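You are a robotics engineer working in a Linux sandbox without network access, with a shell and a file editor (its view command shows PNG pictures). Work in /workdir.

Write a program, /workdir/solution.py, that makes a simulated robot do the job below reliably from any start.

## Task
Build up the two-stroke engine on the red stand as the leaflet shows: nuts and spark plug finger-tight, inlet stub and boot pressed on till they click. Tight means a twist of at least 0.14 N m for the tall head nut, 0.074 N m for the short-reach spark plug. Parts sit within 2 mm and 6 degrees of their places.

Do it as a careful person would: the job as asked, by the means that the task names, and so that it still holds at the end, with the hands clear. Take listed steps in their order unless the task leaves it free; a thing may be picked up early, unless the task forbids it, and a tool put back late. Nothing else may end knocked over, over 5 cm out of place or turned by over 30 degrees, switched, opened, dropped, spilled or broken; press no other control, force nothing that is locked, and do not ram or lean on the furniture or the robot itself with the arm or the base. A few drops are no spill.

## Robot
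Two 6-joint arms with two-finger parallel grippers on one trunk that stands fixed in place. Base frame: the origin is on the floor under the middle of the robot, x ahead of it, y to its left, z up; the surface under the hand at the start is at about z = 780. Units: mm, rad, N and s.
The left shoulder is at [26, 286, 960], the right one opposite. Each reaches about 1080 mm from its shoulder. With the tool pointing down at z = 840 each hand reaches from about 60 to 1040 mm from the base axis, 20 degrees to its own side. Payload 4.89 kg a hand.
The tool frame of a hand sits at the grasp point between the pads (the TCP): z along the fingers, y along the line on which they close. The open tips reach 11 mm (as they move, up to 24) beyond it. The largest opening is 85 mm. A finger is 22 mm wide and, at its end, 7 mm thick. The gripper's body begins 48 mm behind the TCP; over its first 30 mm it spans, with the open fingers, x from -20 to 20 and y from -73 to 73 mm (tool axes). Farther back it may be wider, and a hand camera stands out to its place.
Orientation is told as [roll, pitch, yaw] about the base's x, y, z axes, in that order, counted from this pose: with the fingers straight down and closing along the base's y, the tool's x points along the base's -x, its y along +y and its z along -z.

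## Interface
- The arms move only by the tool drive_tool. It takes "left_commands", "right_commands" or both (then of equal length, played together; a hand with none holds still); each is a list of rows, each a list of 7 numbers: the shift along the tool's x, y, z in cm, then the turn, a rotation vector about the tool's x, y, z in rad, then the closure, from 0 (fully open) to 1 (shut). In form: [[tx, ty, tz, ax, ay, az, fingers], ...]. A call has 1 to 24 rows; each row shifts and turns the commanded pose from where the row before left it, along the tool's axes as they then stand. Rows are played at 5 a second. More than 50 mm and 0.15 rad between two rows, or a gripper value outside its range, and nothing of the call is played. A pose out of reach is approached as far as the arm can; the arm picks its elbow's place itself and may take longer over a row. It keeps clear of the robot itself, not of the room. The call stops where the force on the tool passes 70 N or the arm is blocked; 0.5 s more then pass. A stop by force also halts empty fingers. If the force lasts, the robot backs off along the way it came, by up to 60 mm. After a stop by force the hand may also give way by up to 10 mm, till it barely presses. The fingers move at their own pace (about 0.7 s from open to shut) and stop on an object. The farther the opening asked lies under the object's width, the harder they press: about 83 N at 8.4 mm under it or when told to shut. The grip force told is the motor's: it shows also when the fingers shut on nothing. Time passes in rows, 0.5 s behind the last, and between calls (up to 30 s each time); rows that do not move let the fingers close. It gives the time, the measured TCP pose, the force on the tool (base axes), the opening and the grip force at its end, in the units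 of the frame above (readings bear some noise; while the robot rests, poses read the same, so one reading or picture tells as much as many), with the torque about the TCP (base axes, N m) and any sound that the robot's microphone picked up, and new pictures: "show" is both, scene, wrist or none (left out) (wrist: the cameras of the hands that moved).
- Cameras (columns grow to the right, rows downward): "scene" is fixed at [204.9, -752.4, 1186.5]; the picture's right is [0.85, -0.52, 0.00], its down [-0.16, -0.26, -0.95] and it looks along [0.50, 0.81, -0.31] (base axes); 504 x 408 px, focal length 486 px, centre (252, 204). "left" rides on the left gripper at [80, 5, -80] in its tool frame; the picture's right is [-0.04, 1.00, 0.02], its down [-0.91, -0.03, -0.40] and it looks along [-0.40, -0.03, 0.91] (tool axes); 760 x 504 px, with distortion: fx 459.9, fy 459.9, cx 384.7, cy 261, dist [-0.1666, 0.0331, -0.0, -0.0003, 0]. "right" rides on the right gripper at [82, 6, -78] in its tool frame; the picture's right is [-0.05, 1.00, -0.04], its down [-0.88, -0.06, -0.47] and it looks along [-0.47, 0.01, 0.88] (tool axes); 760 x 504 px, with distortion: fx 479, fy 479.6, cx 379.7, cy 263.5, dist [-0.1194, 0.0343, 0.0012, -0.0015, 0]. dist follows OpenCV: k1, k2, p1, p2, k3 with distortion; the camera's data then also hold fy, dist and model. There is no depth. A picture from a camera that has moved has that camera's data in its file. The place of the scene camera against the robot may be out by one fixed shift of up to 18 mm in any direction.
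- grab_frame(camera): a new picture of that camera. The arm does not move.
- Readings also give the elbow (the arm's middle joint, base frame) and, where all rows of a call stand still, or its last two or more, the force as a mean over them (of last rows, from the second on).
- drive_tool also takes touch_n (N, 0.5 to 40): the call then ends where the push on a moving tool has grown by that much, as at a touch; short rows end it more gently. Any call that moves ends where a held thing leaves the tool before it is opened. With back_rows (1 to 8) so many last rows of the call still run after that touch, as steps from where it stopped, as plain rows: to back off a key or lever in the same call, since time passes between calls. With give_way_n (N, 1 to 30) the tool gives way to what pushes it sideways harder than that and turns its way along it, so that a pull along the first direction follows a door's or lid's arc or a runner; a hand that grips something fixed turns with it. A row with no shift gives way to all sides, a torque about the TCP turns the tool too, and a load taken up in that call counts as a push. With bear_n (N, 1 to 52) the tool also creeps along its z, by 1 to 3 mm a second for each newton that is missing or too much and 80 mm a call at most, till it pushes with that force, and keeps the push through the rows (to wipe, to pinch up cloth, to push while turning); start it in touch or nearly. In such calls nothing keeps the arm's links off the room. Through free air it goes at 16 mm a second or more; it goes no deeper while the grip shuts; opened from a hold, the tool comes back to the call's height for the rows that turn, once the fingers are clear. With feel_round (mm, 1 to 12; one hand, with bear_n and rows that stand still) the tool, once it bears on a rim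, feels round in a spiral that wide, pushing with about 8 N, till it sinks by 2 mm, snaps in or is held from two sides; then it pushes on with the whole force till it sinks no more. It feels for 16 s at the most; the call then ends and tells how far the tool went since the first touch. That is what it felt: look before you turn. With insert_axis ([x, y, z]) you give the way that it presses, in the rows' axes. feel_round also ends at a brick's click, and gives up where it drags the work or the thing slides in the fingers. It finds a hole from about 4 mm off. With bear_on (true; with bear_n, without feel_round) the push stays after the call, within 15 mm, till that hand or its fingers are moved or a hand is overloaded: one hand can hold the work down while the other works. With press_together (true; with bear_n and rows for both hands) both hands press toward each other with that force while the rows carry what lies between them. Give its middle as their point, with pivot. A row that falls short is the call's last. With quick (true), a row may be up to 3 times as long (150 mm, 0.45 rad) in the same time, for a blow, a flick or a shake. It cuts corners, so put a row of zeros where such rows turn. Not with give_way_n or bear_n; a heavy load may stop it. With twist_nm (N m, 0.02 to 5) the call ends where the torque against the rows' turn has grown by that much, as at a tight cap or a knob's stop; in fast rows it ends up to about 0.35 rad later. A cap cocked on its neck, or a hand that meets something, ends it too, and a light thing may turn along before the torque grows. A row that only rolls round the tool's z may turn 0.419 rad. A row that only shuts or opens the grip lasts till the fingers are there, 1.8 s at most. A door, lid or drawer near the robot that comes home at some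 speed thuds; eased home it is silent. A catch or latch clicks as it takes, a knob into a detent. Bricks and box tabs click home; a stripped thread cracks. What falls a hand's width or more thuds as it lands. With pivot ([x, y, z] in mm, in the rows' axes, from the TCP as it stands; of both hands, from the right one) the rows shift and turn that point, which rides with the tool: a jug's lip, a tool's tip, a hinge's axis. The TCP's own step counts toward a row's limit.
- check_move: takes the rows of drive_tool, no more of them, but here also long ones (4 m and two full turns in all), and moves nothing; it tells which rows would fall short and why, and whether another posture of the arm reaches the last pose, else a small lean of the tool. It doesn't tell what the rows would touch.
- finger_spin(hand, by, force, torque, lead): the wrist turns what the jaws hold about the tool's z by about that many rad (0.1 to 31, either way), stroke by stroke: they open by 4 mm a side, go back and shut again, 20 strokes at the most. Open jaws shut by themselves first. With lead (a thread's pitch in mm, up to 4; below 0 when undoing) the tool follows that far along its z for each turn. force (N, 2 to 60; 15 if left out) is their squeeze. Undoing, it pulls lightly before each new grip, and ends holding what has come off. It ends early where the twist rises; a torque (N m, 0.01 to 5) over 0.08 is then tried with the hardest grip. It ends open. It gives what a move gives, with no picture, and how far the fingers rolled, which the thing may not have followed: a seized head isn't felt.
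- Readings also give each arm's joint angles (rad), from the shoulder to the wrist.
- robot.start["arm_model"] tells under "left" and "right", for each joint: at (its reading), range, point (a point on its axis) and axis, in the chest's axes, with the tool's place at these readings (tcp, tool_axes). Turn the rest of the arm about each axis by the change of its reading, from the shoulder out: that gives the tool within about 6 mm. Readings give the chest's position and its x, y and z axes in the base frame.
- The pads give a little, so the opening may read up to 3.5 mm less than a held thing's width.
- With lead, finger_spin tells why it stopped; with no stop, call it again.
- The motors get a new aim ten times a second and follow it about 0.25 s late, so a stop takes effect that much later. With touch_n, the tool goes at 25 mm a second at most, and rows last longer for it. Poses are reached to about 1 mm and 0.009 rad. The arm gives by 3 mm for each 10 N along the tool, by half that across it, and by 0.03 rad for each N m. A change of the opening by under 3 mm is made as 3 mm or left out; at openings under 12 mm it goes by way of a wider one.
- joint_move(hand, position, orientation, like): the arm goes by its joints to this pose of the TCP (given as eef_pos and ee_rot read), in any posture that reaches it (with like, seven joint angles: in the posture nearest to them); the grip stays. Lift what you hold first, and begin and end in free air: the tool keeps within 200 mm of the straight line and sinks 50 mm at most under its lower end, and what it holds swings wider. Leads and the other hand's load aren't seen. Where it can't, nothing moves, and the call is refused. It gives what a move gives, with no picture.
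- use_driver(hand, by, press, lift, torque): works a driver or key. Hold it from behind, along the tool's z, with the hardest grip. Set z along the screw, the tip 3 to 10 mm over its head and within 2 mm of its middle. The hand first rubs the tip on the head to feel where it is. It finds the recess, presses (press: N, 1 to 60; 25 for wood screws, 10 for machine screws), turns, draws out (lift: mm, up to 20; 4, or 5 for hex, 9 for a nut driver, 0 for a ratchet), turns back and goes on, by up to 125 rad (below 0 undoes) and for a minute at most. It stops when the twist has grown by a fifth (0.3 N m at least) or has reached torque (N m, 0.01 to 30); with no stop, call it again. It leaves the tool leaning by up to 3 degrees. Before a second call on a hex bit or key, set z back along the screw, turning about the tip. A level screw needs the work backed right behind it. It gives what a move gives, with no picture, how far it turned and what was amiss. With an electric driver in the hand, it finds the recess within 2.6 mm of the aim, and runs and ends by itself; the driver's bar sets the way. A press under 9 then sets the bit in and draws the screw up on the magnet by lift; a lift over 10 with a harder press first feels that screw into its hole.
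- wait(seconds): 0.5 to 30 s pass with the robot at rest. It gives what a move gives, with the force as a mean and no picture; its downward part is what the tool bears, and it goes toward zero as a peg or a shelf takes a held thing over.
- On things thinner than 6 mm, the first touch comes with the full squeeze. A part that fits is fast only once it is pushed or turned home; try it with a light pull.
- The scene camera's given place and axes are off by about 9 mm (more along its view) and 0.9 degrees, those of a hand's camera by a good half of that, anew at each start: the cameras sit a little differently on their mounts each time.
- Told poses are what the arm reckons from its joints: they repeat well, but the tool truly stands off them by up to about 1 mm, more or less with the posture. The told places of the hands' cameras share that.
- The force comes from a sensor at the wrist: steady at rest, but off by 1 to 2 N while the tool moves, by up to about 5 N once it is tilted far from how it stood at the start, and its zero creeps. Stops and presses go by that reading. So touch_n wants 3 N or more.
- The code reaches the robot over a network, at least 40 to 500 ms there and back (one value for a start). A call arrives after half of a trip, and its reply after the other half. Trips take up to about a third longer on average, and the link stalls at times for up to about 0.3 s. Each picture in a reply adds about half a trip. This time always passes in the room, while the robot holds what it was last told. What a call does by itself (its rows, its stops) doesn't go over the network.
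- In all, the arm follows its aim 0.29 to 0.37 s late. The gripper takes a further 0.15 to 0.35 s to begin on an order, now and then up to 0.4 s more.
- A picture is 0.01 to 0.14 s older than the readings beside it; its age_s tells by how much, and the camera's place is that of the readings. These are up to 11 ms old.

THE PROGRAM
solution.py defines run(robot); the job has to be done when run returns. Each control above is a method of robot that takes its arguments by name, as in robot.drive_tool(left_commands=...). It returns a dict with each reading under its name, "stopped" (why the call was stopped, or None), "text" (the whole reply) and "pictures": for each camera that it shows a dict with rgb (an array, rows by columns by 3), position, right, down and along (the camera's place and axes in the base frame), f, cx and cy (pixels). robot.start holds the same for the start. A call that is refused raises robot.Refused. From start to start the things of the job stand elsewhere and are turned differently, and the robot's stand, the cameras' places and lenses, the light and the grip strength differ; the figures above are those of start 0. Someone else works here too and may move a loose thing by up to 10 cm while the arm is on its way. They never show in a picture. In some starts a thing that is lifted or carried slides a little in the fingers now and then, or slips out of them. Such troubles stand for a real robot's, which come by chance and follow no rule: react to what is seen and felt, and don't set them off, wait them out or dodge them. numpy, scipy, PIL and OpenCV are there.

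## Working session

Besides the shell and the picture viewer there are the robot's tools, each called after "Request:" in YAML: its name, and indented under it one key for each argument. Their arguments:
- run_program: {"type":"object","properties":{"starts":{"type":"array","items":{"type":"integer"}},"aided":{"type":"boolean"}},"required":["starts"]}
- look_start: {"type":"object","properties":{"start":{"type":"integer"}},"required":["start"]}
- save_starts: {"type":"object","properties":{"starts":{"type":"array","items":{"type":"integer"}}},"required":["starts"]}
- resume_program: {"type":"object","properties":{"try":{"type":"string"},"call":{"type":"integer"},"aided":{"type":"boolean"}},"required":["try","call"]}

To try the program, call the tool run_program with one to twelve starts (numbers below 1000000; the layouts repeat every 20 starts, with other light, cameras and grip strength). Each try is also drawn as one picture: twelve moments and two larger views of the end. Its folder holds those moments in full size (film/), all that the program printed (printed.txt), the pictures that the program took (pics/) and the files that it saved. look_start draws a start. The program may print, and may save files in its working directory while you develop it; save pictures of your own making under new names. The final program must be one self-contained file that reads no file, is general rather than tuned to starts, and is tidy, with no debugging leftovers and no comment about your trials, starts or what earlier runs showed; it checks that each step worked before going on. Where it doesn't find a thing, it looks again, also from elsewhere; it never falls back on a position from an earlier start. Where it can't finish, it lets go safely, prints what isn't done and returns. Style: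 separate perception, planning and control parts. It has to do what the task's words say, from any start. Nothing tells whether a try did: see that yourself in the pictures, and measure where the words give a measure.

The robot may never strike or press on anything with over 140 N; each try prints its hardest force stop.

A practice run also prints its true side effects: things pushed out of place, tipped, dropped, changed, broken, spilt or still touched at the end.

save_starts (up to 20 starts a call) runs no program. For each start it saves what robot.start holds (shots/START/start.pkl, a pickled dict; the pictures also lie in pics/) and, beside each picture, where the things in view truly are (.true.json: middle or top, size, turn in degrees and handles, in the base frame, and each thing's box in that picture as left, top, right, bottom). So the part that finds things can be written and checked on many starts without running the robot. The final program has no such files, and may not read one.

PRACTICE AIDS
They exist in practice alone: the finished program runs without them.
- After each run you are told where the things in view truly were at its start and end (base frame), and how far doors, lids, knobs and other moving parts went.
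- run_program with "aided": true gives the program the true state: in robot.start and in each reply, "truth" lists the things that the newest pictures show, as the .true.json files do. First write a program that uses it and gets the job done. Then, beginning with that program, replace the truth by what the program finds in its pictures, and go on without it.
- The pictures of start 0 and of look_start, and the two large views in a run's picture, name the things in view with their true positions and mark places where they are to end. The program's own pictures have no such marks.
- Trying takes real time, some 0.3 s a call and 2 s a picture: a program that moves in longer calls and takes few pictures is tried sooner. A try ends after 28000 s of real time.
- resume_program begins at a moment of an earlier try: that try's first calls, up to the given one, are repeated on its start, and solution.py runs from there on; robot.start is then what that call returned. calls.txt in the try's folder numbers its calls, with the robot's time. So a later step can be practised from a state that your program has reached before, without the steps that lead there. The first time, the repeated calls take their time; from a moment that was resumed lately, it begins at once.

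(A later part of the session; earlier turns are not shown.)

Request:
run_program:
  starts: [9,29,49,69,89,109,1009]
  aided: true

```text
start 9: the program ran to its end; ended at 175 s after 66 calls; force stops 0; side effects: none; picture: runs/032_start9/film.png
truly, at the start (base frame, mm): reed valve block middle [343.0, -225.0, 807.0], turned 154.0 degrees; green base gasket middle [350.0, 295.0, 803.0], turned -87.0 degrees; finned cylinder barrel middle [550.0, 289.0, 826.0], turned 22.0 degrees; copper head gasket middle [342.0, 425.0, 803.0], turned 113.0 degrees; cylinder head middle [485.0, 434.0, 810.0], turned -87.0 degrees; hollow dowel middle [538.0, -67.0, 794.0], turned -12.0 degrees; head washer middle [355.0, -51.0, 797.0], turned 97.0 degrees; hollow dowel middle [442.0, -107.0, 794.0], turned 149.0 degrees; head washer middle [355.0, -93.0, 797.0], turned 82.0 degrees; head washer middle [355.0, -137.0, 797.0], turned -95.0 degrees; rubber inlet stub middle [491.0, -140.0, 803.0], turned 94.0 degrees; tall head nut middle [414.0, -164.0, 794.0], turned 139.0 degrees; tall head nut middle [562.0, -170.0, 794.0], turned -48.0 degrees; tall head nut middle [497.0, -201.0, 794.0], turned -86.0 degrees; tall head nut middle [507.0, -258.0, 785.0], turned 100.0 degrees; short-reach spark plug middle [556.0, -245.0, 797.0], turned -23.0 degrees
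truly, at the end (base frame, mm): reed valve block middle [345.0, -226.0, 807.0], turned 154.0 degrees; green base gasket middle [350.0, 295.0, 803.0], turned -87.0 degrees; finned cylinder barrel middle [550.0, 289.0, 826.0], turned 22.0 degrees; copper head gasket middle [342.0, 425.0, 803.0], turned 113.0 degrees; cylinder head middle [485.0, 434.0, 810.0], turned -87.0 degrees; hollow dowel middle [454.0, -298.0, 785.0], turned -14.0 degrees; head washer middle [356.0, -52.0, 797.0], turned 97.0 degrees; hollow dowel middle [444.0, -108.0, 794.0], turned 150.0 degrees; head washer middle [356.0, -94.0, 797.0], turned 82.0 degrees; head washer middle [357.0, -138.0, 797.0], turned -95.0 degrees; rubber inlet stub middle [492.0, -140.0, 803.0], turned 94.0 degrees; tall head nut middle [413.0, -167.0, 794.0], turned -137.0 degrees; tall head nut middle [561.0, -173.0, 794.0], turned -131.0 degrees; tall head nut middle [507.0, -258.0, 785.0], turned 100.0 degrees; short-reach spark plug middle [558.0, -245.0, 797.0], turned -22.0 degrees; spark plug boot middle [436.0, -217.0, 797.0], turned 73.0 degrees
/48 [([544.0, -67.0, 806.0], [800.0, 813.0])]
    hand #17 0.67 [ 0.66  0.26 -0.01] [-4.3 -3.4  0.1] w9.9/48
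      172 to4 d[ -0.3   1.  -23.2] F[-0.4 -0.5  1.7] Tz0.03 w9.9/48 STOP 
    TRUE [([554.0, -67.0, 838.0], [830.0, 845.0]), ([447.0, -109.0, 794.0], [787.0, 801.0])]
                                                                                                                                                                                                                                                                                                                                                                                                                                                                                                                                                                                                                                                                                                                                                                                                                                                                                                                                                                                                                                                                                                                                                                                                                                                                                                                                                                                                                                                                                                                                                                                                                                                                                                                                                                                                                                                                                                                                                                                                                                                                                                                                                                                                                                                                                        
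END real 759 step None

start 29: the program ran to its end; ended at 155 s after 63 calls; force stops 0; side effects: none; picture: runs/032_start29/film.png
truly, at the start (base frame, mm): reed valve block middle [343.0, -225.0, 807.0], turned 154.0 degrees; green base gasket middle [350.0, 295.0, 803.0], turned -87.0 degrees; finned cylinder barrel middle [550.0, 289.0, 826.0], turned 22.0 degrees; copper head gasket middle [342.0, 425.0, 803.0], turned 113.0 degrees; cylinder head middle [485.0, 434.0, 810.0], turned -87.0 degrees; hollow dowel middle [538.0, -67.0, 794.0], turned -12.0 degrees; hollow dowel middle [442.0, -107.0, 794.0], turned 149.0 degrees; head washer middle [355.0, -137.0, 797.0], turned -95.0 degrees; head washer middle [355.0, -180.0, 797.0], turned -89.0 degrees; rubber inlet stub middle [491.0, -140.0, 803.0], turned 94.0 degrees; tall head nut middle [421.0, -175.0, 794.0], turned 70.0 degrees; tall head nut middle [563.0, -154.0, 794.0], turned 145.0 degrees; tall head nut middle [493.0, -193.0, 794.0], turned 176.0 degrees; tall head nut middle [507.0, -258.0, 785.0], turned 100.0 degrees; short-reach spark plug middle [556.0, -245.0, 797.0], turned -23.0 degrees; spark plug boot middle [452.0, -214.0, 797.0], turned -15.0 degrees
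truly, at the end (base frame, mm): reed valve block middle [346.0, -227.0, 807.0], turned 154.0 degrees; green base gasket middle [350.0, 295.0, 803.0], turned -87.0 degrees; finned cylinder barrel middle [550.0, 289.0, 826.0], turned 22.0 degrees; copper head gasket middle [342.0, 425.0, 803.0], turned 113.0 degrees; cylinder head middle [485.0, 434.0, 810.0], turned -87.0 degrees; hollow dowel middle [451.0, -297.0, 785.0], turned -12.0 degrees; head washer middle [357.0, -138.0, 797.0], turned -95.0 degrees; head washer middle [358.0, -181.0, 797.0], turned -88.0 degrees; rubber inlet stub middle [492.0, -140.0, 803.0], turned 95.0 degrees; tall head nut middle [421.0, -174.0, 794.0], turned 154.0 degrees; tall head nut middle [566.0, -151.0, 794.0], turned 62.0 degrees; tall head nut middle [495.0, -190.0, 794.0], turned 93.0 degrees; tall head nut middle [507.0, -258.0, 785.0], turned 100.0 degrees; short-reach spark plug middle [559.0, -244.0, 797.0], turned -22.0 degrees; spark plug boot middle [455.0, -213.0, 797.0], turned 68.0 degrees; engine fittings board middle [455.0, -133.0, 796.0], turned -89.0 degrees
4/54 [([543.0, -67.0, 805.0], [798.0, 812.0])]
    hand #17 0.40 [0.01 0.01 5.65] [-1.3  6.1  0.1] w10.1/54
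      152 to4 d[ -0.2   0.3 -19.7] F[ 0.4 -0.4 -0.3] Tz0.00 w10.1/54 STOP 
    TRUE [([552.0, -67.0, 835.0], [827.0, 842.0]), ([447.0, -109.0, 794.0], [787.0, 801.0])]
                                                                                                                                                                                                                                                                                                                                                                                                                                                                                                                                                                                                                                                                                                                                                                                                                                                                                                                                                                                                                                                                                                                                                                                                                                                                                                                                                                                                                                                                                                                                                                                                                                                                                                                                                                                                                                                                                                                                                                                                                                                                                                                                                                                                                                                                                        
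END real 679 step None

start 49: the program ran to its end; ended at 169 s after 60 calls; force stops 0; side effects: none; picture: runs/032_start49/film.png
truly, at the start (base frame, mm): reed valve block middle [343.0, -225.0, 807.0], turned 154.0 degrees; green base gasket middle [350.0, 295.0, 803.0], turned -87.0 degrees; finned cylinder barrel middle [550.0, 289.0, 826.0], turned 22.0 degrees; copper head gasket middle [342.0, 425.0, 803.0], turned 113.0 degrees; cylinder head middle [485.0, 434.0, 810.0], turned -87.0 degrees; hollow dowel middle [538.0, -67.0, 794.0], turned -12.0 degrees; head washer middle [355.0, -51.0, 797.0], turned 97.0 degrees; hollow dowel middle [442.0, -107.0, 794.0], turned 149.0 degrees; head washer middle [355.0, -93.0, 797.0], turned 82.0 degrees; head washer middle [355.0, -137.0, 797.0], turned -95.0 degrees; head washer middle [355.0, -180.0, 797.0], turned -89.0 degrees; rubber inlet stub middle [491.0, -140.0, 803.0], turned 94.0 degrees; tall head nut middle [414.0, -164.0, 794.0], turned 139.0 degrees; tall head nut middle [562.0, -170.0, 794.0], turned -48.0 degrees; tall head nut middle [497.0, -201.0, 794.0], turned -86.0 degrees; tall head nut middle [507.0, -258.0, 785.0], turned 100.0 degrees
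truly, at the end (base frame, mm): reed valve block middle [342.0, -225.0, 807.0], turned 154.0 degrees; green base gasket middle [350.0, 295.0, 803.0], turned -87.0 degrees; finned cylinder barrel middle [550.0, 289.0, 826.0], turned 22.0 degrees; cylinder head middle [485.0, 434.0, 810.0], turned -87.0 degrees; hollow dowel middle [454.0, -300.0, 785.0], turned -15.0 degrees; head washer middle [355.0, -51.0, 797.0], turned 97.0 degrees; hollow dowel middle [442.0, -108.0, 794.0], turned 149.0 degrees; head washer middle [354.0, -93.0, 797.0], turned 82.0 degrees; head washer middle [355.0, -137.0, 797.0], turned -95.0 degrees; head washer middle [355.0, -180.0, 797.0], turned -89.0 degrees; rubber inlet stub middle [490.0, -140.0, 803.0], turned 94.0 degrees; tall head nut middle [411.0, -167.0, 794.0], turned -138.0 degrees; tall head nut middle [559.0, -173.0, 794.0], turned -131.0 degrees; tall head nut middle [493.0, -202.0, 794.0], turned -170.0 degrees; tall head nut middle [507.0, -258.0, 785.0], turned 100.0 degrees; short-reach spark plug middle [555.0, -246.0, 797.0], turned -23.0 degrees
w10.8/33 [([544.0, -69.0, 807.0], [800.0, 814.0])]
    hand #17 0.47 [ 0.33 -0.42  0.  ] [-0. -0.  0.] w9.9/34
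      166 to4 d[  0.3   0.2 -22.9] F[0.3 0.  1.5] Tz-0.02 w9.7/34 STOP 
    TRUE [([555.0, -69.0, 838.0], [831.0, 846.0]), ([444.0, -111.0, 794.0], [787.0, 801.0])]
                                                                                                                                                                                                                                                                                                                                                                                                                                                                                                                                                                                                                                                                                                                                                                                                                                                                                                                                                                                                                                                                                                                                                                                                                                                                                                                                                                                                                                                                                                                                                                                                                                                                                                                                                                                                                                                                                                                                                                                                                                                                                                                                                                                                                                                                                        
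END real 763 step None

start 69: the program ran to its end; ended at 153 s after 59 calls; force stops 0; side effects: none; picture: runs/032_start69/film.png
truly, at the start (base frame, mm): reed valve block middle [343.0, -225.0, 807.0], turned 154.0 degrees; green base gasket middle [350.0, 295.0, 803.0], turned -87.0 degrees; finned cylinder barrel middle [550.0, 289.0, 826.0], turned 22.0 degrees; copper head gasket middle [342.0, 425.0, 803.0], turned 113.0 degrees; cylinder head middle [485.0, 434.0, 810.0], turned -87.0 degrees; hollow dowel middle [538.0, -67.0, 794.0], turned -12.0 degrees; head washer middle [355.0, -51.0, 797.0], turned 97.0 degrees; hollow dowel middle [442.0, -107.0, 794.0], turned 149.0 degrees; head washer middle [355.0, -93.0, 797.0], turned 82.0 degrees; head washer middle [355.0, -137.0, 797.0], turned -95.0 degrees; head washer middle [355.0, -180.0, 797.0], turned -89.0 degrees; rubber inlet stub middle [491.0, -140.0, 803.0], turned 94.0 degrees; tall head nut middle [421.0, -175.0, 794.0], turned 70.0 degrees; tall head nut middle [563.0, -154.0, 794.0], turned 145.0 degrees; tall head nut middle [493.0, -194.0, 794.0], turned 176.0 degrees; tall head nut middle [507.0, -258.0, 785.0], turned 100.0 degrees
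truly, at the end (base frame, mm): reed valve block middle [359.0, -233.0, 800.0], turned 154.0 degrees; finned cylinder barrel middle [550.0, 289.0, 826.0], turned 22.0 degrees; cylinder head middle [485.0, 434.0, 810.0], turned -87.0 degrees; hollow dowel middle [539.0, -66.0, 794.0], turned -10.0 degrees; head washer middle [355.0, -52.0, 797.0], turned 98.0 degrees; hollow dowel middle [443.0, -107.0, 794.0], turned 150.0 degrees; head washer middle [355.0, -94.0, 797.0], turned 82.0 degrees; head washer middle [356.0, -138.0, 797.0], turned -95.0 degrees; head washer middle [357.0, -181.0, 797.0], turned -88.0 degrees; rubber inlet stub middle [491.0, -139.0, 803.0], turned 95.0 degrees; tall head nut middle [420.0, -174.0, 794.0], turned 154.0 degrees; tall head nut middle [562.0, -156.0, 794.0], turned -131.0 degrees; tall head nut middle [494.0, -190.0, 794.0], turned 93.0 degrees; tall head nut middle [507.0, -258.0, 785.0], turned 100.0 degrees; short-reach spark plug middle [559.0, -244.0, 797.0], turned -22.0 degrees; spark plug boot middle [436.0, -216.0, 797.0], turned 73.0 degrees
([540.0, -68.0, 803.0], [795.0, 810.0])]
    shut [540.5 -61.6 830.6] [ 0.4 -0.8  0.3] [0.4, 1.7, 45.3] w0.0/56 [([541.0, -69.0, 794.0], [787.0, 801.0])]
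the fingers missed the dowel
    TRUE [([539.0, -66.0, 794.0], [787.0, 801.0]), ([443.0, -107.0, 794.0], [787.0, 801.0])]
                                                                                                                                                                                                                                                                                                                                                                                                                                                                                                                                                                                                                                                                                                                                                                                                                                                                                                                                                                                                                                                                                                                                                                                                                                                                                                                                                                                                                                                                                                                                                                                                                                                                                                                                                                                                                                                                                                                                                                                                                                                                                                                                                                                                                                                                                        
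END real 677 step None

start 89: the program ran to its end; ended at 156 s after 62 calls; force stops 0; side effects: none; picture: runs/032_start89/film.png
truly, at the start (base frame, mm): reed valve block middle [343.0, -225.0, 807.0], turned 154.0 degrees; green base gasket middle [350.0, 295.0, 803.0], turned -87.0 degrees; finned cylinder barrel middle [550.0, 289.0, 826.0], turned 22.0 degrees; copper head gasket middle [342.0, 425.0, 803.0], turned 113.0 degrees; cylinder head middle [485.0, 434.0, 810.0], turned -87.0 degrees; hollow dowel middle [538.0, -67.0, 794.0], turned -12.0 degrees; head washer middle [355.0, -51.0, 797.0], turned 97.0 degrees; hollow dowel middle [442.0, -107.0, 794.0], turned 149.0 degrees; head washer middle [355.0, -93.0, 797.0], turned 82.0 degrees; head washer middle [355.0, -137.0, 797.0], turned -95.0 degrees; head washer middle [355.0, -180.0, 797.0], turned -89.0 degrees; rubber inlet stub middle [491.0, -140.0, 803.0], turned 94.0 degrees; tall head nut middle [421.0, -175.0, 794.0], turned 70.0 degrees; tall head nut middle [563.0, -154.0, 794.0], turned 145.0 degrees; tall head nut middle [493.0, -193.0, 794.0], turned 176.0 degrees; tall head nut middle [507.0, -258.0, 785.0], turned 100.0 degrees
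truly, at the end (base frame, mm): reed valve block middle [343.0, -225.0, 807.0], turned 154.0 degrees; finned cylinder barrel middle [550.0, 289.0, 826.0], turned 22.0 degrees; cylinder head middle [485.0, 434.0, 810.0], turned -87.0 degrees; hollow dowel middle [453.0, -301.0, 785.0], turned -17.0 degrees; head washer middle [356.0, -137.0, 797.0], turned -95.0 degrees; head washer middle [356.0, -180.0, 797.0], turned -89.0 degrees; tall head nut middle [503.0, -259.0, 785.0], turned -177.0 degrees; short-reach spark plug middle [556.0, -246.0, 797.0], turned -23.0 degrees; spark plug boot middle [454.0, -214.0, 797.0], turned 67.0 degrees; engine fittings board middle [454.0, -133.0, 796.0], turned -90.0 degrees; long paper towel middle [732.0, -283.0, 780.0], its own corners [[635.0, -210.0, 779.0], [626.0, -310.0, 779.0], [827.0, -313.0, 781.0], [753.0, -219.0, 781.0]], 100% lying open; creased paper towel middle [743.0, -347.0, 780.0], its own corners [[680.0, -296.0, 779.0], [711.0, -405.0, 779.0], [827.0, -392.0, 779.0], [812.0, -312.0, 779.0]], 100% lying open; flat paper towel middle [778.0, -230.0, 779.0], its own corners [[696.0, -138.0, 779.0], [678.0, -323.0, 779.0], [851.0, -303.0, 788.0], [881.0, -151.0, 779.0]], 100% lying open; crumpled tissue middle [813.0, -229.0, 787.0]; stand-mounted crankcase middle [476.0, 103.0, 871.0], turned -87.0 degrees
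9.9/51 [([544.0, -70.0, 806.0], [798.0, 814.0])]
    hand #17 0.62 [-0.01 -0.04  2.63] [ 1.   1.3 -0. ] w9.6/51
      153 to4 d[ -0.2   0.1 -24. ] F[0.2 0.1 0.3] Tz0.02 w9.6/52 STOP 
    TRUE [([556.0, -69.0, 838.0], [831.0, 845.0]), ([445.0, -111.0, 794.0], [787.0, 801.0])]
                                                                                                                                                                                                                                                                                                                                                                                                                                                                                                                                                                                                                                                                                                                                                                                                                                                                                                                                                                                                                                                                                                                                                                                                                                                                                                                                                                                                                                                                                                                                                                                                                                                                                                                                                                                                                                                                                                                                                                                                                                                                                                                                                                                                            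                                                                            
END real 676 step None

start 109: the program ran to its end; ended at 148 s after 61 calls; force stops 0; side effects: none; picture: runs/032_start109/film.png
truly, at the start (base frame, mm): reed valve block middle [343.0, -225.0, 807.0], turned 154.0 degrees; green base gasket middle [350.0, 295.0, 803.0], turned -87.0 degrees; finned cylinder barrel middle [550.0, 289.0, 826.0], turned 22.0 degrees; copper head gasket middle [342.0, 425.0, 803.0], turned 113.0 degrees; cylinder head middle [485.0, 434.0, 810.0], turned -87.0 degrees; hollow dowel middle [538.0, -67.0, 794.0], turned -12.0 degrees; hollow dowel middle [442.0, -107.0, 794.0], turned 149.0 degrees; head washer middle [355.0, -93.0, 797.0], turned 82.0 degrees; head washer middle [355.0, -137.0, 797.0], turned -95.0 degrees; head washer middle [355.0, -180.0, 797.0], turned -89.0 degrees; rubber inlet stub middle [491.0, -140.0, 803.0], turned 94.0 degrees; tall head nut middle [414.0, -164.0, 794.0], turned 139.0 degrees; tall head nut middle [562.0, -170.0, 794.0], turned -48.0 degrees; tall head nut middle [497.0, -201.0, 794.0], turned -86.0 degrees; tall head nut middle [507.0, -258.0, 785.0], turned 100.0 degrees; short-reach spark plug middle [556.0, -245.0, 797.0], turned -23.0 degrees
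truly, at the end (base frame, mm): reed valve block middle [343.0, -225.0, 807.0], turned 154.0 degrees; finned cylinder barrel middle [550.0, 289.0, 826.0], turned 22.0 degrees; cylinder head middle [485.0, 434.0, 810.0], turned -87.0 degrees; hollow dowel middle [453.0, -299.0, 785.0], turned -11.0 degrees; hollow dowel middle [443.0, -107.0, 794.0], turned 149.0 degrees; head washer middle [355.0, -93.0, 797.0], turned 82.0 degrees; head washer middle [355.0, -137.0, 797.0], turned -95.0 degrees; head washer middle [355.0, -180.0, 797.0], turned -89.0 degrees; rubber inlet stub middle [491.0, -140.0, 803.0], turned 94.0 degrees; tall head nut middle [560.0, -172.0, 794.0], turned -131.0 degrees; tall head nut middle [494.0, -202.0, 794.0], turned -170.0 degrees; tall head nut middle [507.0, -258.0, 785.0], turned 100.0 degrees; short-reach spark plug middle [556.0, -245.0, 797.0], turned -22.0 degrees; spark plug boot middle [435.0, -216.0, 797.0], turned 73.0 degrees; engine fittings board middle [453.0, -132.0, 796.0], turned -90.0 degrees; long paper towel middle [732.0, -283.0, 780.0], its own corners [[635.0, -210.0, 779.0], [625.0, -310.0, 779.0], [827.0, -313.0, 781.0], [753.0, -219.0, 781.0]], 100% lying open
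1 [([544.0, -68.0, 808.0], [801.0, 815.0])]
    hand #17 0.67 [ 0.19  0.42 -0.  ] [-5.8 -3.1  0. ] w10.0/31
      145 to4 d[ -0.3   0.  -23.8] F[-0.2  0.2  0.8] Tz0.02 w10.0/30 STOP 
    TRUE [([555.0, -68.0, 839.0], [831.0, 846.0]), ([444.0, -110.0, 794.0], [787.0, 801.0])]
                                                                                                                                                                                                                                                                                                                                                                                                                                                                                                                                                                                                                                                                                                                                                                                                                                                                                                                                                                                                                                                                                                                                                                                                                                                                                                                                                                                                                                                                                                                                                                                                                                                                                                                                                                                                                                                                                                                                                                                                                                                                                                                                                                                                            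                                                                            
END real 614 step None

start 1009: the program ran to its end; ended at 157 s after 65 calls; force stops 0; side effects: none; picture: runs/032_start1009/film.png
truly, at the start (base frame, mm): reed valve block middle [343.0, -225.0, 807.0], turned 154.0 degrees; green base gasket middle [350.0, 295.0, 803.0], turned -87.0 degrees; finned cylinder barrel middle [550.0, 289.0, 826.0], turned 22.0 degrees; copper head gasket middle [342.0, 425.0, 803.0], turned 113.0 degrees; cylinder head middle [485.0, 434.0, 810.0], turned -87.0 degrees; hollow dowel middle [538.0, -67.0, 794.0], turned -12.0 degrees; hollow dowel middle [442.0, -107.0, 794.0], turned 149.0 degrees; rubber inlet stub middle [491.0, -140.0, 803.0], turned 94.0 degrees; tall head nut middle [414.0, -164.0, 794.0], turned 139.0 degrees; tall head nut middle [562.0, -170.0, 794.0], turned -48.0 degrees; tall head nut middle [497.0, -201.0, 794.0], turned -86.0 degrees; tall head nut middle [507.0, -258.0, 785.0], turned 100.0 degrees; short-reach spark plug middle [556.0, -245.0, 797.0], turned -23.0 degrees; spark plug boot middle [434.0, -218.0, 797.0], turned -8.0 degrees; stand-mounted crankcase middle [476.0, 103.0, 871.0], turned -87.0 degrees; long paper towel middle [732.0, -283.0, 780.0], its own corners [[635.0, -210.0, 779.0], [626.0, -310.0, 779.0], [827.0, -313.0, 781.0], [753.0, -219.0, 781.0]], 100% lying open
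truly, at the end (base frame, mm): reed valve block middle [345.0, -226.0, 807.0], turned 154.0 degrees; green base gasket middle [350.0, 295.0, 803.0], turned -87.0 degrees; finned cylinder barrel middle [550.0, 289.0, 826.0], turned 22.0 degrees; copper head gasket middle [342.0, 425.0, 803.0], turned 113.0 degrees; cylinder head middle [485.0, 434.0, 810.0], turned -87.0 degrees; hollow dowel middle [454.0, -299.0, 785.0], turned -15.0 degrees; hollow dowel middle [444.0, -108.0, 794.0], turned 150.0 degrees; rubber inlet stub middle [492.0, -140.0, 803.0], turned 94.0 degrees; tall head nut middle [413.0, -167.0, 794.0], turned -137.0 degrees; tall head nut middle [561.0, -173.0, 794.0], turned -131.0 degrees; tall head nut middle [495.0, -202.0, 794.0], turned -169.0 degrees; tall head nut middle [507.0, -258.0, 785.0], turned 100.0 degrees; short-reach spark plug middle [558.0, -245.0, 797.0], turned -22.0 degrees; spark plug boot middle [436.0, -217.0, 797.0], turned 73.0 degrees; engine fittings board middle [454.0, -133.0, 796.0], turned -89.0 degrees; long paper towel middle [732.0, -283.0, 780.0], its own corners [[635.0, -210.0, 779.0], [626.0, -310.0, 779.0], [827.0, -313.0, 781.0], [753.0, -219.0, 781.0]], 100% lying open
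/70 [([543.0, -68.0, 806.0], [799.0, 814.0])]
    hand #17 0.62 [ 0.58  0.18 -0.  ] [-4.   0.3 -0. ] w9.9/71
      154 to4 d[  0.8   0.  -23.3] F[ 0.1 -0.8  1.2] Tz0.00 w9.6/71 STOP 
    TRUE [([554.0, -68.0, 838.0], [831.0, 845.0]), ([448.0, -110.0, 794.0], [787.0, 801.0])]
                                                                                                                                                                                                                                                                                                                                                                                                                                                                                                                                                                                                                                                                                                                                                                                                                                                                                                                                                                                                                                                                                                                                                                                                                                                                                                                                                                                                                                                                                                                                                                                                                                                                                                                                                                                                                                                                                                                                                                                                                                                                                                                                                                                                            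                                                                            
END real 726 step None
```

```bash
cd /workdir && for r in runs/032_*; do echo == $r; grep -E 'FISH| up | lean | shut |search' $r/printed.txt | cut -c1-150; done
```

```text
== runs/032_start1009
  search bo72 sp63 wa88 wa87 do76 wa86 wa86 do73 re76 in72 nu54 nu49 nu49 nu45
FISH 0.11
    up [549.1 -61.2 824.9] [-5.8 -1.2 -1.1] [-0.9, 8.0, 44.6] w22.1/3 [([540.0, -67.0, 805.0], [798.0, 813.0])]
    lean [539.5 -60.9 830.7] [-2.2 -0.4  0. ] [-0.6, 8.3, 45.0] w22.1/2 [([541.0, -67.0, 807.0], [800.0, 814.0])]
    shut [536.6 -61.4 829. ] [-10.6  -1.1   0.3] [7.6, 3.7, 42.6] w10.4/70 [([543.0, -68.0, 806.0], [799.0, 814.0])]
== runs/032_start109
  search bo73 wa89 wa89 wa86 wa86 do71 do69 sp54 re70 in69 nu54 nu50 nu50
FISH 0.11
    up [550.4 -61.9 823.9] [-4.7 -0.7 -1.4] [1.2, 1.3, 43.5] w23.1/2 [([541.0, -68.0, 805.0], [797.0, 812.0])]
    lean [541.1 -62.5 830.8] [-3.6  1.1 -0.7] [2.0, 1.4, 43.7] w22.8/2 [([541.0, -68.0, 808.0], [801.0, 815.0])]
    shut [538.7 -62.3 829.5] [-10.3   1.1  -0.1] [9.0, 0.2, 45.1] w11.6/31 [([544.0, -68.0, 808.0], [801.0, 815.0])]
== runs/032_start29
  search bo71 sp63 in80 do77 wa87 wa87 wa86 wa86 re78 nu59 nu59 do71 nu57
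FISH 0.11
    up [547.3 -60.5 822.6] [-3.9 -0.4 -1. ] [-0.1, 4.9, 44.4] w21.6/2 [([539.0, -67.0, 804.0], [796.0, 811.0])]
    lean [538.7 -60.3 830.3] [-3.1 -0.4 -1.1] [1.2, 5.0, 44.8] w21.6/2 [([540.0, -67.0, 806.0], [798.0, 813.0])]
    shut [536.8 -60.7 829.3] [-8.4 -2.4 -0.2] [9.4, 1.1, 44.6] w10.4/54 [([543.0, -67.0, 805.0], [798.0, 812.0])]
== runs/032_start49
  search bo68 wa82 do71 wa81 in73 wa80 wa79 sp49 re63 do57 nu45 nu40 nu40 nu28
FISH 0.11
    up [549.7 -61.8 824.1] [-4.8 -0.4 -0.3] [3.4, 1.8, 44.8] w22.9/2 [([541.0, -69.0, 805.0], [797.0, 812.0])]
    lean [540.9 -62.  830.8] [-3.4 -1.6 -0.5] [4.6, 1.3, 44.5] w22.9/2 [([541.0, -69.0, 807.0], [800.0, 814.0])]
    shut [538.1 -62.  829.5] [-10.7   0.1   0.7] [12.0, -1.2, 43.9] w10.8/33 [([544.0, -69.0, 807.0], [800.0, 814.0])]
== runs/032_start69
  search bo69 wa88 wa86 wa85 wa85 sp56 in73 re72 do65 nu51 nu51 nu49 do55 nu44
FISH 0.11
    up [548.9 -61.4 823.5] [-7.2 -1.5 -1.2] [-1.9, 8.3, 44.4] w22.4/3 [([540.0, -68.0, 801.0], [794.0, 809.0])]
    lean [539.1 -61.5 830.9] [-3.1 -0.8 -0.6] [-1.3, 7.9, 45.0] w22.0/2 [([540.0, -68.0, 803.0], [795.0, 810.0])]
    shut [540.5 -61.6 830.6] [ 0.4 -0.8  0.3] [0.4, 1.7, 45.3] w0.0/56 [([541.0, -69.0, 794.0], [787.0, 801.0])]
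== runs/032_start89
  search wa85 wa85 wa83 in75 wa83 sp53 re70 bo58 do64 nu49 do57 nu43 nu41 nu40
FISH 0.06
    up [548.6 -63.1 824.5] [-3.7 -0.5 -1.7] [1.6, 4.1, 45.4] w22.8/2 [([541.0, -69.0, 807.0], [800.0, 814.0])]
    lean [540.5 -63.1 829.6] [-3.2  0.8 -0.2] [2.5, 3.0, 44.6] w22.8/2 [([542.0, -69.0, 807.0], [800.0, 815.0])]
    shut [537.3 -63.7 827.7] [-14.    0.2   0. ] [11.3, 0.5, 44.2] w9.9/51 [([544.0, -70.0, 806.0], [798.0, 814.0])]
== runs/032_start9
  search bo70 do80 sp60 wa86 wa85 in77 wa84 re76 wa83 do72 nu55 nu53 nu52 nu50
FISH 0.06
    up [547.2 -61.  825.6] [-6.4 -0.2 -1.8] [-1.2, 6.8, 43.5] w22.4/3 [([540.0, -67.0, 806.0], [798.0, 814.0])]
    lean [538.6 -61.  829.8] [-5.9 -0.4 -0.9] [-0.7, 7.0, 43.9] w22.4/2 [([540.0, -67.0, 807.0], [799.0, 815.0])]
    shut [537.3 -60.9 828.9] [-10.7  -1.5   0.2] [8.7, 1.8, 43.1] w11.2/48 [([544.0, -67.0, 806.0], [800.0, 813.0])]
```

```bash
cd /workdir && cat src/f_steps.py src/e_world.py
```

```text
# =====================================================================================
# Planning: the leaflet's steps, and how to take each part to its seat
# =====================================================================================

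@dataclass(eq=False)
class Step:
    """One part to be put on. Heights are those of the part's foot over its seat."""
    kind: Kind
    seat: tuple                 # in the engine's frame
    meets: float                # height at which it meets the stud, spigot or hole that guides it
    rests: float = 0.0          # height at which it stays till it is pressed or turned home
    may_fall: float = 0.0       # how far it may slide down by itself, where the fingers can't follow
    slack: float = 3.0          # height at which it may seem to stand when it has been pressed down again
    pushed: float = 0.0         # force with which it is pushed onto its seat before the fingers let go
    on: Kind = CRANKCASE        # the part that centres it
    pitch: float = 0.0          # of its thread
    torque: float = 0.0         # N m; well over the least that counts as tight
    clicks: bool = False


STEPS = [
    Step(REED, (INLET[0], 0, 55), 25, may_fall=16, pushed=8),
    Step(STUB, (INLET[0], 0, 84), 11, rests=1.3, on=REED, clicks=True),
    *[Step(DOWEL, (x, y, 87), 103, may_fall=90, pushed=18) for x, y in STUDS[:2]],
    Step(BASE_GASKET, (0, 0, 92), 98, may_fall=40, slack=10),
    Step(BARREL, (0, 0, 80.2), 96.8, pushed=15),
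    Step(HEAD_GASKET, (0, 0, 159.2), 30.8, may_fall=12),
    Step(HEAD, (0, 0, 160.4), 29.6),
    *[Step(WASHER, (x, y, 178.4), 11.6, may_fall=9.0) for x, y in STUDS],
    *[Step(NUT, (x, y, 180), 10, rests=5.4, pitch=1.0, torque=0.26) for x, y in STUDS],
    Step(PLUG, (0, 0, 161.3), 10.3, rests=7.4, on=HEAD, pitch=1.25, torque=0.16),
    Step(BOOT, (0, 0, 197.4), 24.9, rests=1.5, on=PLUG, clicks=True),
]


@dataclass(frozen=True)
class Grip:
    """A way to hold a part, told by a spot on its axis (or in its wall) that comes between the pads."""
    width: float
    angle: float                # between the fingers and the axis; the camera is on the low side if above 0
    height: float               # of the spot over the part's foot
    past: float                 # how far the tips go past the spot
    aside: float                # how far the spot lies toward the camera
    cost: float
    sides: int = 24             # from how many sides round the axis it can be taken
    wall: float = 0.0           # the spot's distance from the axis
    endwise: bool = False       # whether the pads press on the part's two ends
    phase: float = 0.0          # where round the axis the first of its sides is
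    scraping: bool = False      # whether the tips' corners scrape a flat thing off the ground; that is a weak hold


def grips(width, angles, heights, pasts, asides=(0,), cost=0.0, wall=0.0, **rest):
    """Every mix of these choices, with the camera on either side. Later choices cost more."""
    found = []
    for choice in product(*map(enumerate, (angles, heights, pasts, asides))):
        ranks, (angle, height, past, aside) = zip(*choice)
        for sign in (1, -1):
            extra = 0.5 * sum(ranks) + 0.3 * (sign * angle < 0)
            found.append(Grip(width, sign * angle, height, past, sign * aside, cost + extra, wall=sign * wall, **rest))


ACROSS = np.pi / 2
GASKET_GRIPS = (grips(76, [0], [0], [3.2], sides=4) + grips(76, [0.25, 0.45], [0], [4], cost=1.5, sides=4)
                + [Grip(76, -1.0, 3.6, 3.3, -8, 3.0, sides=4, scraping=True)])
GRIPS = {
    REED: grips(21.7, [0], [33], [2.5]) + grips(21.7, [0.6, 1.0], [35], [3.5], [7], 1.0)
    + grips(46, [0, 0.6, 0.9, 1.25, 2.3], [27], [4], [0, 7], 1.5, sides=2)
    + grips(40, [0, 0.6, 0.9, 1.25, 2.3], [27], [4], [0, 7], 1.5, sides=2, phase=ACROSS),
    STUB: grips(30.6, [0], [17, 24], [5], [0, 6]) + grips(30.6, [0.5, 0.85, 1.1], [22], [4], cost=1.0)
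    + grips(30.6, [ACROSS, 2.3], [16], [4], cost=2.0) + grips(32, [ACROSS], [16], [0], cost=2.0, endwise=True),
    DOWEL: grips(9.9, [0.5], [10.5, 11.5], [2.5], [4, 7]) + grips(9.9, [0], [9, 12], [3], [0, 7], 1.0)
    + grips(9.9, [1.25, ACROSS], [9], [1.5], cost=1.0) + grips(14, [ACROSS], [7], [1], [0, 7], 2.0, endwise=True),
    BASE_GASKET: GASKET_GRIPS,
    BARREL: grips(24.4, [0], [59], [4], sides=4, wall=29.8) + grips(24.4, [0.3, 0.45], [66], [4], cost=1.5, sides=4, wall=29.8),
    HEAD_GASKET: GASKET_GRIPS,
    HEAD: grips(22.9, [0], [17], [4], sides=2, wall=30.8) + grips(22.9, [0.3, 0.45], [19], [4], cost=1.5, sides=2, wall=30.8),
    WASHER: grips(15, [0], [0], [2], [0, 4, 7]) + [Grip(15, -1.0, 3.6, 3.3, -8, 3.0, scraping=True)],
    NUT: grips(14, [0, 0.5], [14], [5, 2], [0, 7]) + grips(14, [1.25, 1.07], [10, 13, 15.5], [1.5])
    + grips(14, [ACROSS], [10], [1.5], [0, 8, -8, 13, -13], 1.0) + grips(14, [2.07, 2.3], [7], [1], cost=1.5)
    + grips(20, [ACROSS], [10], [1, -2.5], [0, 7], 1.5, endwise=True),
    PLUG: grips(12.4, [0], [46], [6]) + grips(12.4, [1.07, 0.85, 1.25], [42, 47], [4, 1.5])
    + grips(12.4, [ACROSS], [40], [2], [0, 8], 1.5) + grips(23, [ACROSS], [22], [3], [0, 7, -7], 2.0)
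    + grips(61, [ACROSS], [30.5], [3], [0, 7], 3.0, endwise=True),
    BOOT: grips(19, [0], [38], [6]) + grips(19, [1.07, 0.85, 1.25], [33, 37], [4, 1.5])
    + grips(20.6, [ACROSS, 2.07, 2.3], [20, 10, 32], [3], cost=1.5) + grips(44, [ACROSS], [22], [2], [0, 7], 2.0, endwise=True),
}
SQUEEZE = {STUB: 4.5, BOOT: 5, HEAD_GASKET: 3, BARREL: 12, HEAD: 12, REED: 7, DOWEL: 8, WASHER: 7, NUT: 8, PLUG: 8}
PRESSES = {                     # how the fingertips bear on a part's top to press it down
    REED: grips(12, [0], [40], [0]),
    STUB: grips(20, [0], [32], [0]),
    DOWEL: grips(7.2, [0.5, 0.7], [14], [0], [0, -4]),
    BASE_GASKET: grips(52, [0, 0.3], [1.2], [0], sides=4),
    BARREL: grips(44, [0, 0.3], [79], [0], sides=4),
    HEAD_GASKET: grips(46, [0, 0.3], [1.2], [0], sides=4),
    HEAD: grips(46, [0, 0.3], [23.6], [0], sides=4),
    WASHER: grips(7.5, [0], [1.6], [0]),
    BOOT: grips(0, [0], [44], [0]),
}
CRAMP = {7: 0.0, 4: 0.3, 2.5: 0.8, 1.5: 2.0, 0.5: 5.0, 0: 9.0, -1.5: 20.0}   # cost of having so many mm to spare


@dataclass
class Grasp:
    grip: Grip
    held: Pose                  # the part in the tool's frame
    cost: float
    opening: float = OPEN

    @property
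    def width(self):
        return self.grip.width * self.held.scale

    def tool_at(self, part):
        tool = part @ self.held.inverse()
        return Pose(tool.p, tool.R)


@dataclass
class Placing:
    part: Pose
    fall: float                 # how far over that pose the fingers have to let go
    cost: float


@dataclass
class Transfer:
    cost: float = np.inf
    thing: Thing = None
    grasp: Grasp = None
    placing: Placing = None
    to_seat: bool = True


def cheapest(options, default=None):
    return min(options, key=lambda option: option.cost, default=default)


def by_cost(options):
    return sorted(options, key=lambda option: option.cost)


def grasps(thing, choices):
    """The ways to put these grips on the thing from above with the fingers closing about level, the best first."""
    pose, found = thing.pose, []
    for grip in choices:
        first = heading(pose.R[2]) if grip.sides > 4 else grip.phase
        for k in range(grip.sides):
            R = tool_axes(first + 2 * np.pi * k / grip.sides, grip.angle) @ turn_z(ACROSS * grip.endwise)
            _, closing, down = (pose.R @ R)[2]
            if abs(closing) < 0.36 and down < (-0.4 if grip.scraping else -0.6):
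                spot = (UP * grip.height + grip.wall * R[:, 1]) * pose.scale
                tool = Pose(spot - R @ [grip.aside, 0, tip_reach(grip.width * pose.scale) - grip.past], R)
                cost = grip.cost + 12 * abs(closing) + 3 * (1 + down) * grip.endwise
                found.append(Grasp(grip, replace(tool.inverse(), scale=pose.scale), cost))
    return by_cost(found)


def with_room(grasp, thing, linkage, relief, gaps=(8, 4)):
    """The grasp with the opening that fits where the thing lies, and what that costs; None if there is no room."""
    tool, found = grasp.tool_at(thing.pose), []
    if linkage.reaches(tool) and linkage.reaches(tool.shifted(UP * 40)):
        shut = arm_points(linkage, tool, grasp.width)
        for gap, extra in zip(gaps, (0.0, 0.8)):
            opening = min(grasp.width + gap, OPEN)
            points = arm_points(linkage, tool, opening)
            for margin, cramp in CRAMP.items():
                if relief.rise(points, margin) < 0.6 and relief.rise(shut, min(margin, 0)) < 0.6:
                    found.append(replace(grasp, opening=opening, cost=grasp.cost + extra + cramp + linkage.strain(tool)))
                    break
    return cheapest(found)


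def placings(grasp, poses, may_fall, linkage, relief):
    """Those of the poses to which the part can be taken when it is held so."""
    for pose in poses:
        tool = grasp.tool_at(pose)
        above = tool.shifted(UP * (relief.heights(pose.p[None], 40)[0] + 15 - pose.p[2]))
        if linkage.reaches(tool) and linkage.reaches(above):
            points = arm_points(linkage, tool, min(grasp.width + 7, OPEN))
            least = max(0.0, relief.rise(arm_points(linkage, tool, grasp.width)))
            strain = linkage.strain(above) + 10 * max(0.0, tool.axis[2] + 0.4)
            for margin in (7, 4, 2.5, 1.5):
                fall = max(least, relief.rise(points, margin))
                if fall <= may_fall + 0.6:
                    yield Placing(pose, fall, CRAMP[margin] + 0.12 * fall + strain)


def following(tool, before, after):
    """The tool's pose for a thing that turns out to lie otherwise."""
    R = rolled_like(before.kind, after.pose, before.pose).R @ before.pose.R.T
    return Pose(after.middle + R @ (tool.p - before.middle), R @ tool.R)


def turned_about(pose, middle, count):
    """The pose, turned in so many even steps about the upright through a point."""
    turns = [turn_z(2 * np.pi * k / count) for k in range(count)]
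    return [Pose(middle - R @ middle, R) @ pose for R in turns]


def bracing(bench, linkage, point, way, busy):
    """A pose in which shut fingers hold the tray down against a push at a point, clear of the `busy` places."""
    tray, busy = bench.boards[TRAY].pose, KDTree(busy)
    relief = bench.relief(tray.p, 1.0)
    spots = tray(grid(UP * BOARD_Z, 96, 6))
    spots = spots[(relief.heights(spots, 13) < spots[:, 2] + 0.5) & (norm(spots - point) > 130)]
    for spot in sorted(spots, key=lambda spot: norm(np.cross(spot - point, way)) + 0.3 * norm(spot - point)):
        patch = Thing(TRAY, Pose(spot))
        for grasp in grasps(patch, grips(0, [0.3, 0.55], [5.5], [0], sides=12)):
            tool = grasp.tool_at(patch.pose)
            points = arm_points(linkage, tool, 0)
            if linkage.reaches(tool) and relief.rise(points, 2.5) < 0.6:
                if all(np.isinf(busy.query(points + UP * z, distance_upper_bound=30)[0]).all() for z in (0, 60, 120)):
                    return tool


class Planner:
    """Chooses, for one step and one arm, which thing to take, how, and where to."""

    def __init__(self, bench, step, linkage, failed=()):
        self.bench, self.step, self.linkage, self.failed = bench, step, linkage, failed
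        seat = bench.seat(step).shifted(UP * step.rests * bench.engine.scale)
        self.seats = turned_about(seat, seat.p, step.kind.folds or 24)
        self.relief = bench.relief(seat.p, 0.5)
        self._placings = {}

    def grasps(self, thing):
        """The ways to take the thing; grips that have failed in this step count as worse."""
        return by_cost(replace(grasp, cost=grasp.cost + 1.5 * self.failed.count(grasp.grip))
                       for grasp in grasps(thing, GRIPS[thing.kind]))

    def pressing(self):
        """How to put the fingertips on the seated part; None if there is no room for that."""
        part = Thing(self.step.kind, self.bench.seat(self.step).shifted(UP * 2))
        options = (with_room(grasp, part, self.linkage, self.relief, (0,)) for grasp in grasps(part, PRESSES[part.kind]))
        return cheapest(filter(None, options))

    def placing(self, grasp):
        return cheapest(placings(grasp, self.seats, self.step.may_fall * self.bench.engine.scale, self.linkage, self.relief))

    def direct(self, thing, relief):
        """The best way to take the thing straight to its seat."""
        best = Transfer()
        for grasp in self.grasps(thing):
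            key = (grasp.grip, tuple(grasp.held.R[0].round(2)) if thing.kind.folds else None)
            if grasp.cost >= best.cost:
                break
            if key not in self._placings:
                self._placings[key] = not grasp.grip.scraping and self.placing(grasp)
            placing = self._placings[key]
            grasp = placing and grasp.cost + placing.cost < best.cost and with_room(grasp, thing, self.linkage, relief)
            if grasp and grasp.cost + placing.cost < best.cost:
                best = Transfer(grasp.cost + placing.cost, thing, grasp)
        return replace(best, placing=self.placing(best.grasp)) if best.grasp else best

    def detour(self, thing):
        """The best way to move the thing to a free spot, from which it is easier to take."""
        kind, relief = thing.kind, self.bench.relief(thing.middle, 0.5, thing)
        options = by_cost(filter(None, (with_room(grasp, thing, self.linkage, relief) for grasp in self.grasps(thing))))
        tilt = min(np.radians(kind.tilts), key=lambda tilt: abs(tilt - min(thing.pose.tilt, ACROSS)))
        moves, spots = [], self.bench.free_perches(thing) if kind in PERCHES else self.bench.free_spots(thing, 3)
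        for grasp, (spot, crowding) in product(options[:3], spots):
            side = grasp.held.R[2] if grasp.grip.angle else -thing.pose.R[2]
            rest = resting(kind, turn_y(tilt) @ turn_z(-heading(side)), thing.pose.scale).shifted(spot)
            ways = [cheapest(placings(grasp, [pose], 1.5, self.linkage, relief)) for pose in turned_about(rest, spot, 8)]
            moves += [Transfer(2.0 + grasp.cost + crowding + way.cost, thing, grasp, way, False) for way in ways if way]
        moves = by_cost(moves)[:16]
        if kind is self.step.kind:
            for move in moves:
                move.cost += self.direct(Thing(kind, move.placing.part), relief).cost
        return cheapest([Transfer(), *moves])

    def choose(self):
        things = self.bench.of_kind(self.step.kind)
        best = cheapest([self.direct(thing, self.bench.relief(thing.middle, 0.5, thing)) for thing in things], Transfer())
        for thing in things:
            if best.cost > 5 and thing.kind not in (BARREL, HEAD):
                best = cheapest([best, self.detour(thing)])
        for thing, other in product(things, self.bench.loose):
            if best.cost > 7 and 0 < norm(other.middle - thing.middle) < 70 and len(other.kind.tilts) > 1:
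                best = cheapest([best, self.clearing(thing, other)])
        return best

    def clearing(self, thing, other):
        """Moves another thing out of the way of the one that is wanted."""
        freed = self.direct(thing, self.bench.relief(thing.middle, 0.5, thing, other))
        if freed.cost > 4.5:
            return Transfer()
        detour = self.detour(other)
        return replace(detour, cost=detour.cost + freed.cost)


# =====================================================================================
# Perception: what is known of the bench
# =====================================================================================

def spot_engine(view, table_z):
    """The engine, roughly, in one picture from afar."""
    places = busiest(CRANKCASE, grid(view.on_level([view.centre], table_z)[0], 280, 9), [view], 0.5)
    guesses = sweep(CRANKCASE.shape, stances(CRANKCASE, 1.0), places, [view], 9, 6)
    return measure_engine(guesses, [view], 0)


def measure_engine(guesses, views, rise):
    doubt = leeway((9, 9, rise), (0, 0, 0.2), 0.05)
    poses = [fit(CRANKCASE.shape, guess, views, doubt, (), (12, 9, 6, 4, 3, 2, 2), np.zeros(3)) for guess in guesses]
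    return best_of(Thing(CRANKCASE, pose, support(CRANKCASE.shape, pose, views)) for pose in poses)


def find_engine(rough, views):
    """The engine's place and size, from calibrated views and a rough pose."""
    poses = [Pose(UP * z, rough.R, size) for size in (0.95, 1.0, 1.05) for z in range(-24, 25, 6)]
    engine = measure_engine(sweep(CRANKCASE.shape, poses, grid(rough.p, 48, 6), views, 6, 3), views, 9)
    return measure_engine(turned_about(engine.pose, engine.pose.p, 4), views, 9)   # deck and studs are square


class Bench:
    """The engine with the parts put on it so far, the two boards, and the parts that still lie about."""

    def __init__(self, engine):
        self.engine = engine                    # its pose; the origin is on the table
        self.fitted = {}                        # for each step done, the part's pose in the engine's frame
        self.boards = {}
        self.loose = []
        self.doubted = []                       # things that a close look did not bear out

    def of_kind(self, kind):
        return [thing for thing in self.loose if thing.kind is kind]

    def engine_shape(self):
        shape = Shape().join(CRANKCASE.shape)
        for step, pose in self.fitted.items():
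            shape.join(step.kind.shape, pose)
        return shape

    def covers(self):
        return [(self.engine_shape(), self.engine)]

    def bodies(self, things):
        return self.covers() + [(thing.kind.shape, thing.pose) for thing in [*self.boards.values(), *things]]

    def relief(self, centre, cell, *without):
        bodies = self.bodies(thing for thing in self.loose if thing not in without)
        known = np.vstack([[(0, -700, 0), (0, 700, 0)]] + [pose(shape.corners[0]) for shape, pose in bodies])
        return Relief(self.engine.p[2], bodies, centre, cell, known)

    def seat(self, step):
        """The pose in which the step's part belongs."""
        foot = np.array(step.seat, float)
        for done, pose in self.fitted.items():
            if done.kind is step.on:
                foot[:2] = pose(UP * (foot[2] + step.meets - pose.p[2]))[:2]
        return self.engine @ Pose(foot)

    def follow_engine(self, views, about, covers=(), shift=4.0):
        """Corrects the engine's pose by what the pictures show of it round a point. Returns how well it then fits."""
        about = self.engine.inverse()(about)
        shape = self.engine_shape().near(about, 110)
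        doubt = leeway((shift, shift, 0.0), (0, 0, shift / 100))
        guesses, reaches = [self.engine], (4, 3, 2, 2)
        if shift > 1:
            middle = at_height(self.engine(about), self.engine.p[2] + 100)
            turned = [Pose(np.zeros(3), turn_z(yaw)) @ self.engine.shifted(-middle) for yaw in (-0.06, 0, 0.06)]
            guesses, reaches = guesses + sweep(shape, turned, grid(middle, 21, 3), views, 3, 2), (9, 6, 4, 3, 2, 2)
        poses = [fit(shape, guess, views, doubt, covers, reaches, about) for guess in guesses]
        scores = [support(shape, pose, views, covers) for pose in poses]
        if max(scores) > 0.25:
            self.engine = poses[np.argmax(scores)]
        return max(scores)

    def follow_nest(self, view):
        """Corrects the tray's pose by what a picture shows of its nest. Returns how it has slid."""
        tray, before = self.boards[TRAY], self.boards[TRAY].pose
        tray.pose = fit(TRAY.shape.near(NEST.p, 45), before, [view], leeway((2, 2, 0), (0, 0, 0.02)), (), (9, 6, 4, 3, 2))
        return tray.pose @ before.inverse()

    def on_seat(self, step, views):
        """The part that the pictures show on the step's seat, or on the way down to it."""
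        kind, seat, covers = step.kind, self.seat(step), self.covers()
        doubt = leeway((1, 1, 3), (0.02, 0.02, 0.03 if kind.folds else 0.3))
        best = Thing(kind, seat)
        for z in np.arange(0, step.meets, 3):
            if z < 8 or best.sureness < 1:
                guesses = rolled(kind, seat @ Pose(UP * z))
                poses = [fit(kind.shape, guess, views, doubt, covers, (4, 3, 2, 2)) for guess in guesses]
                best = best_of([best] + [rated(kind, pose, views, covers) for pose in poses])
        return best

    def search(self, wanted, centre, reach, views):
        """Finds things that rest on the table, the tray or the engine, or across a low edge."""
        covers = self.covers() + [(TRAY.shape, self.boards[TRAY].pose)]
        ground = Relief(self.engine.p[2], covers, centre, 2.0, cells=400)
        fitted = [Thing(step.kind, self.engine @ pose) for step, pose in self.fitted.items()]
        known = [*self.loose, *self.boards.values(), *fitted, Thing(CRANKCASE, self.engine)]
        known += [Thing(WASHER, self.seat(step)) for step in STEPS if step.kind is WASHER]   # bare seats look alike

        def places_for(kind):
            places = grid(at_height(centre, 0), reach, kind.step)
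            for thing in known:
                if thing.kind is kind:
                    places = places[norm((places - thing.middle)[:, :2]) > 8]
            low, high = ground.heights(places, -6), ground.heights(places, 20)
            edge = (high - low > 4) & (high - low < 18)
            levels = np.r_[ground.heights(places), high[edge], (low + high)[edge] / 2]
            return np.vstack([places, places[edge], places[edge]]) + np.outer(levels, UP)

        seen = [grounded(thing, ground.heights(thing.middle[None])[0], views, covers) for kind, count in wanted.items()
                for thing in candidates(kind, places_for(kind), views, self.engine.scale, count, covers)]
        return pick_out(wanted, [credited(thing, ground, views, covers, self.doubted) for thing in seen], known)

    def find_tray(self, centre, reach, views):
        places = grid(at_height(centre, self.engine.p[2]), reach, TRAY.step)
        guesses = sweep(TRAY.shape, stances(TRAY, self.engine.scale), places, views, TRAY.step, 8)
        level = dict(rise=0.0, tilt=0.0)
        return best_of(right_way_round(refine(TRAY, guess, views, **level), views, **level) for guess in guesses)

    def place_rack(self):
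        """The rack lies under the two gaskets."""
        base, head = (self.of_kind(kind)[0].pose.p for kind in (BASE_GASKET, HEAD_GASKET))
        scale = self.engine.scale
        self.boards[RACK] = Thing(RACK, Pose(base - UP * RACK.height * scale, turn_z(heading(base - head)), scale))

    def doubt(self, thing):
        """Forgets a thing that was not to be had where it was seen."""
        self.loose.remove(thing)
        self.doubted.append(thing)

    def nested(self, kind):
        """The thing of this kind that lies in the tray's nest, if any."""
        to_nest = (self.boards[TRAY].pose @ NEST).inverse()
        return next((thing for thing in self.of_kind(kind) if all(np.abs(to_nest(thing.middle)[:2]) < NEST_ROOM)), None)

    def free_perches(self, thing):
        """The raised places from which a flat thing can be taken by its edges, each with how crowded it is."""
        board, spots = PERCHES[thing.kind]
        others = [other.middle for other in self.loose if other is not thing]
        spots = self.boards[board].pose(spots) if board in self.boards else []
        return [(spot, norm(spot - thing.middle) / 1000) for spot in spots if all(norm(spot - at) > 20 for at in others)]

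    def free_spots(self, without, count):
        """Places on and beside the tray where a thing can be put down, each with how crowded it is."""
        tray = self.boards[TRAY].pose
        relief = self.relief(tray.p, 2.0, without)
        spots = tray(grid(np.array([40.0, 0.0, 0.0]), (140, 100), 10))
        spots[:, 2] = relief.heights(spots)
        spots = spots[(relief.heights(spots, 14) - relief.heights(spots, -14) < 0.5) & (spots[:, 2] < tray.p[2] + 11)]
        room = sum(relief.heights(spots, r) - relief.heights(spots, -min(r, 32)) < 0.5 for r in (20, 26, 32, 40, 50))
        crowding, found = 0.4 * (5 - room) + norm(spots - without.middle) / 1000, []
        for k in np.argsort(crowding):
            if len(found) < count and all(norm(spots[k] - spot) > 35 for spot, _ in found):
                found.append((spots[k], crowding[k]))
        return found
```

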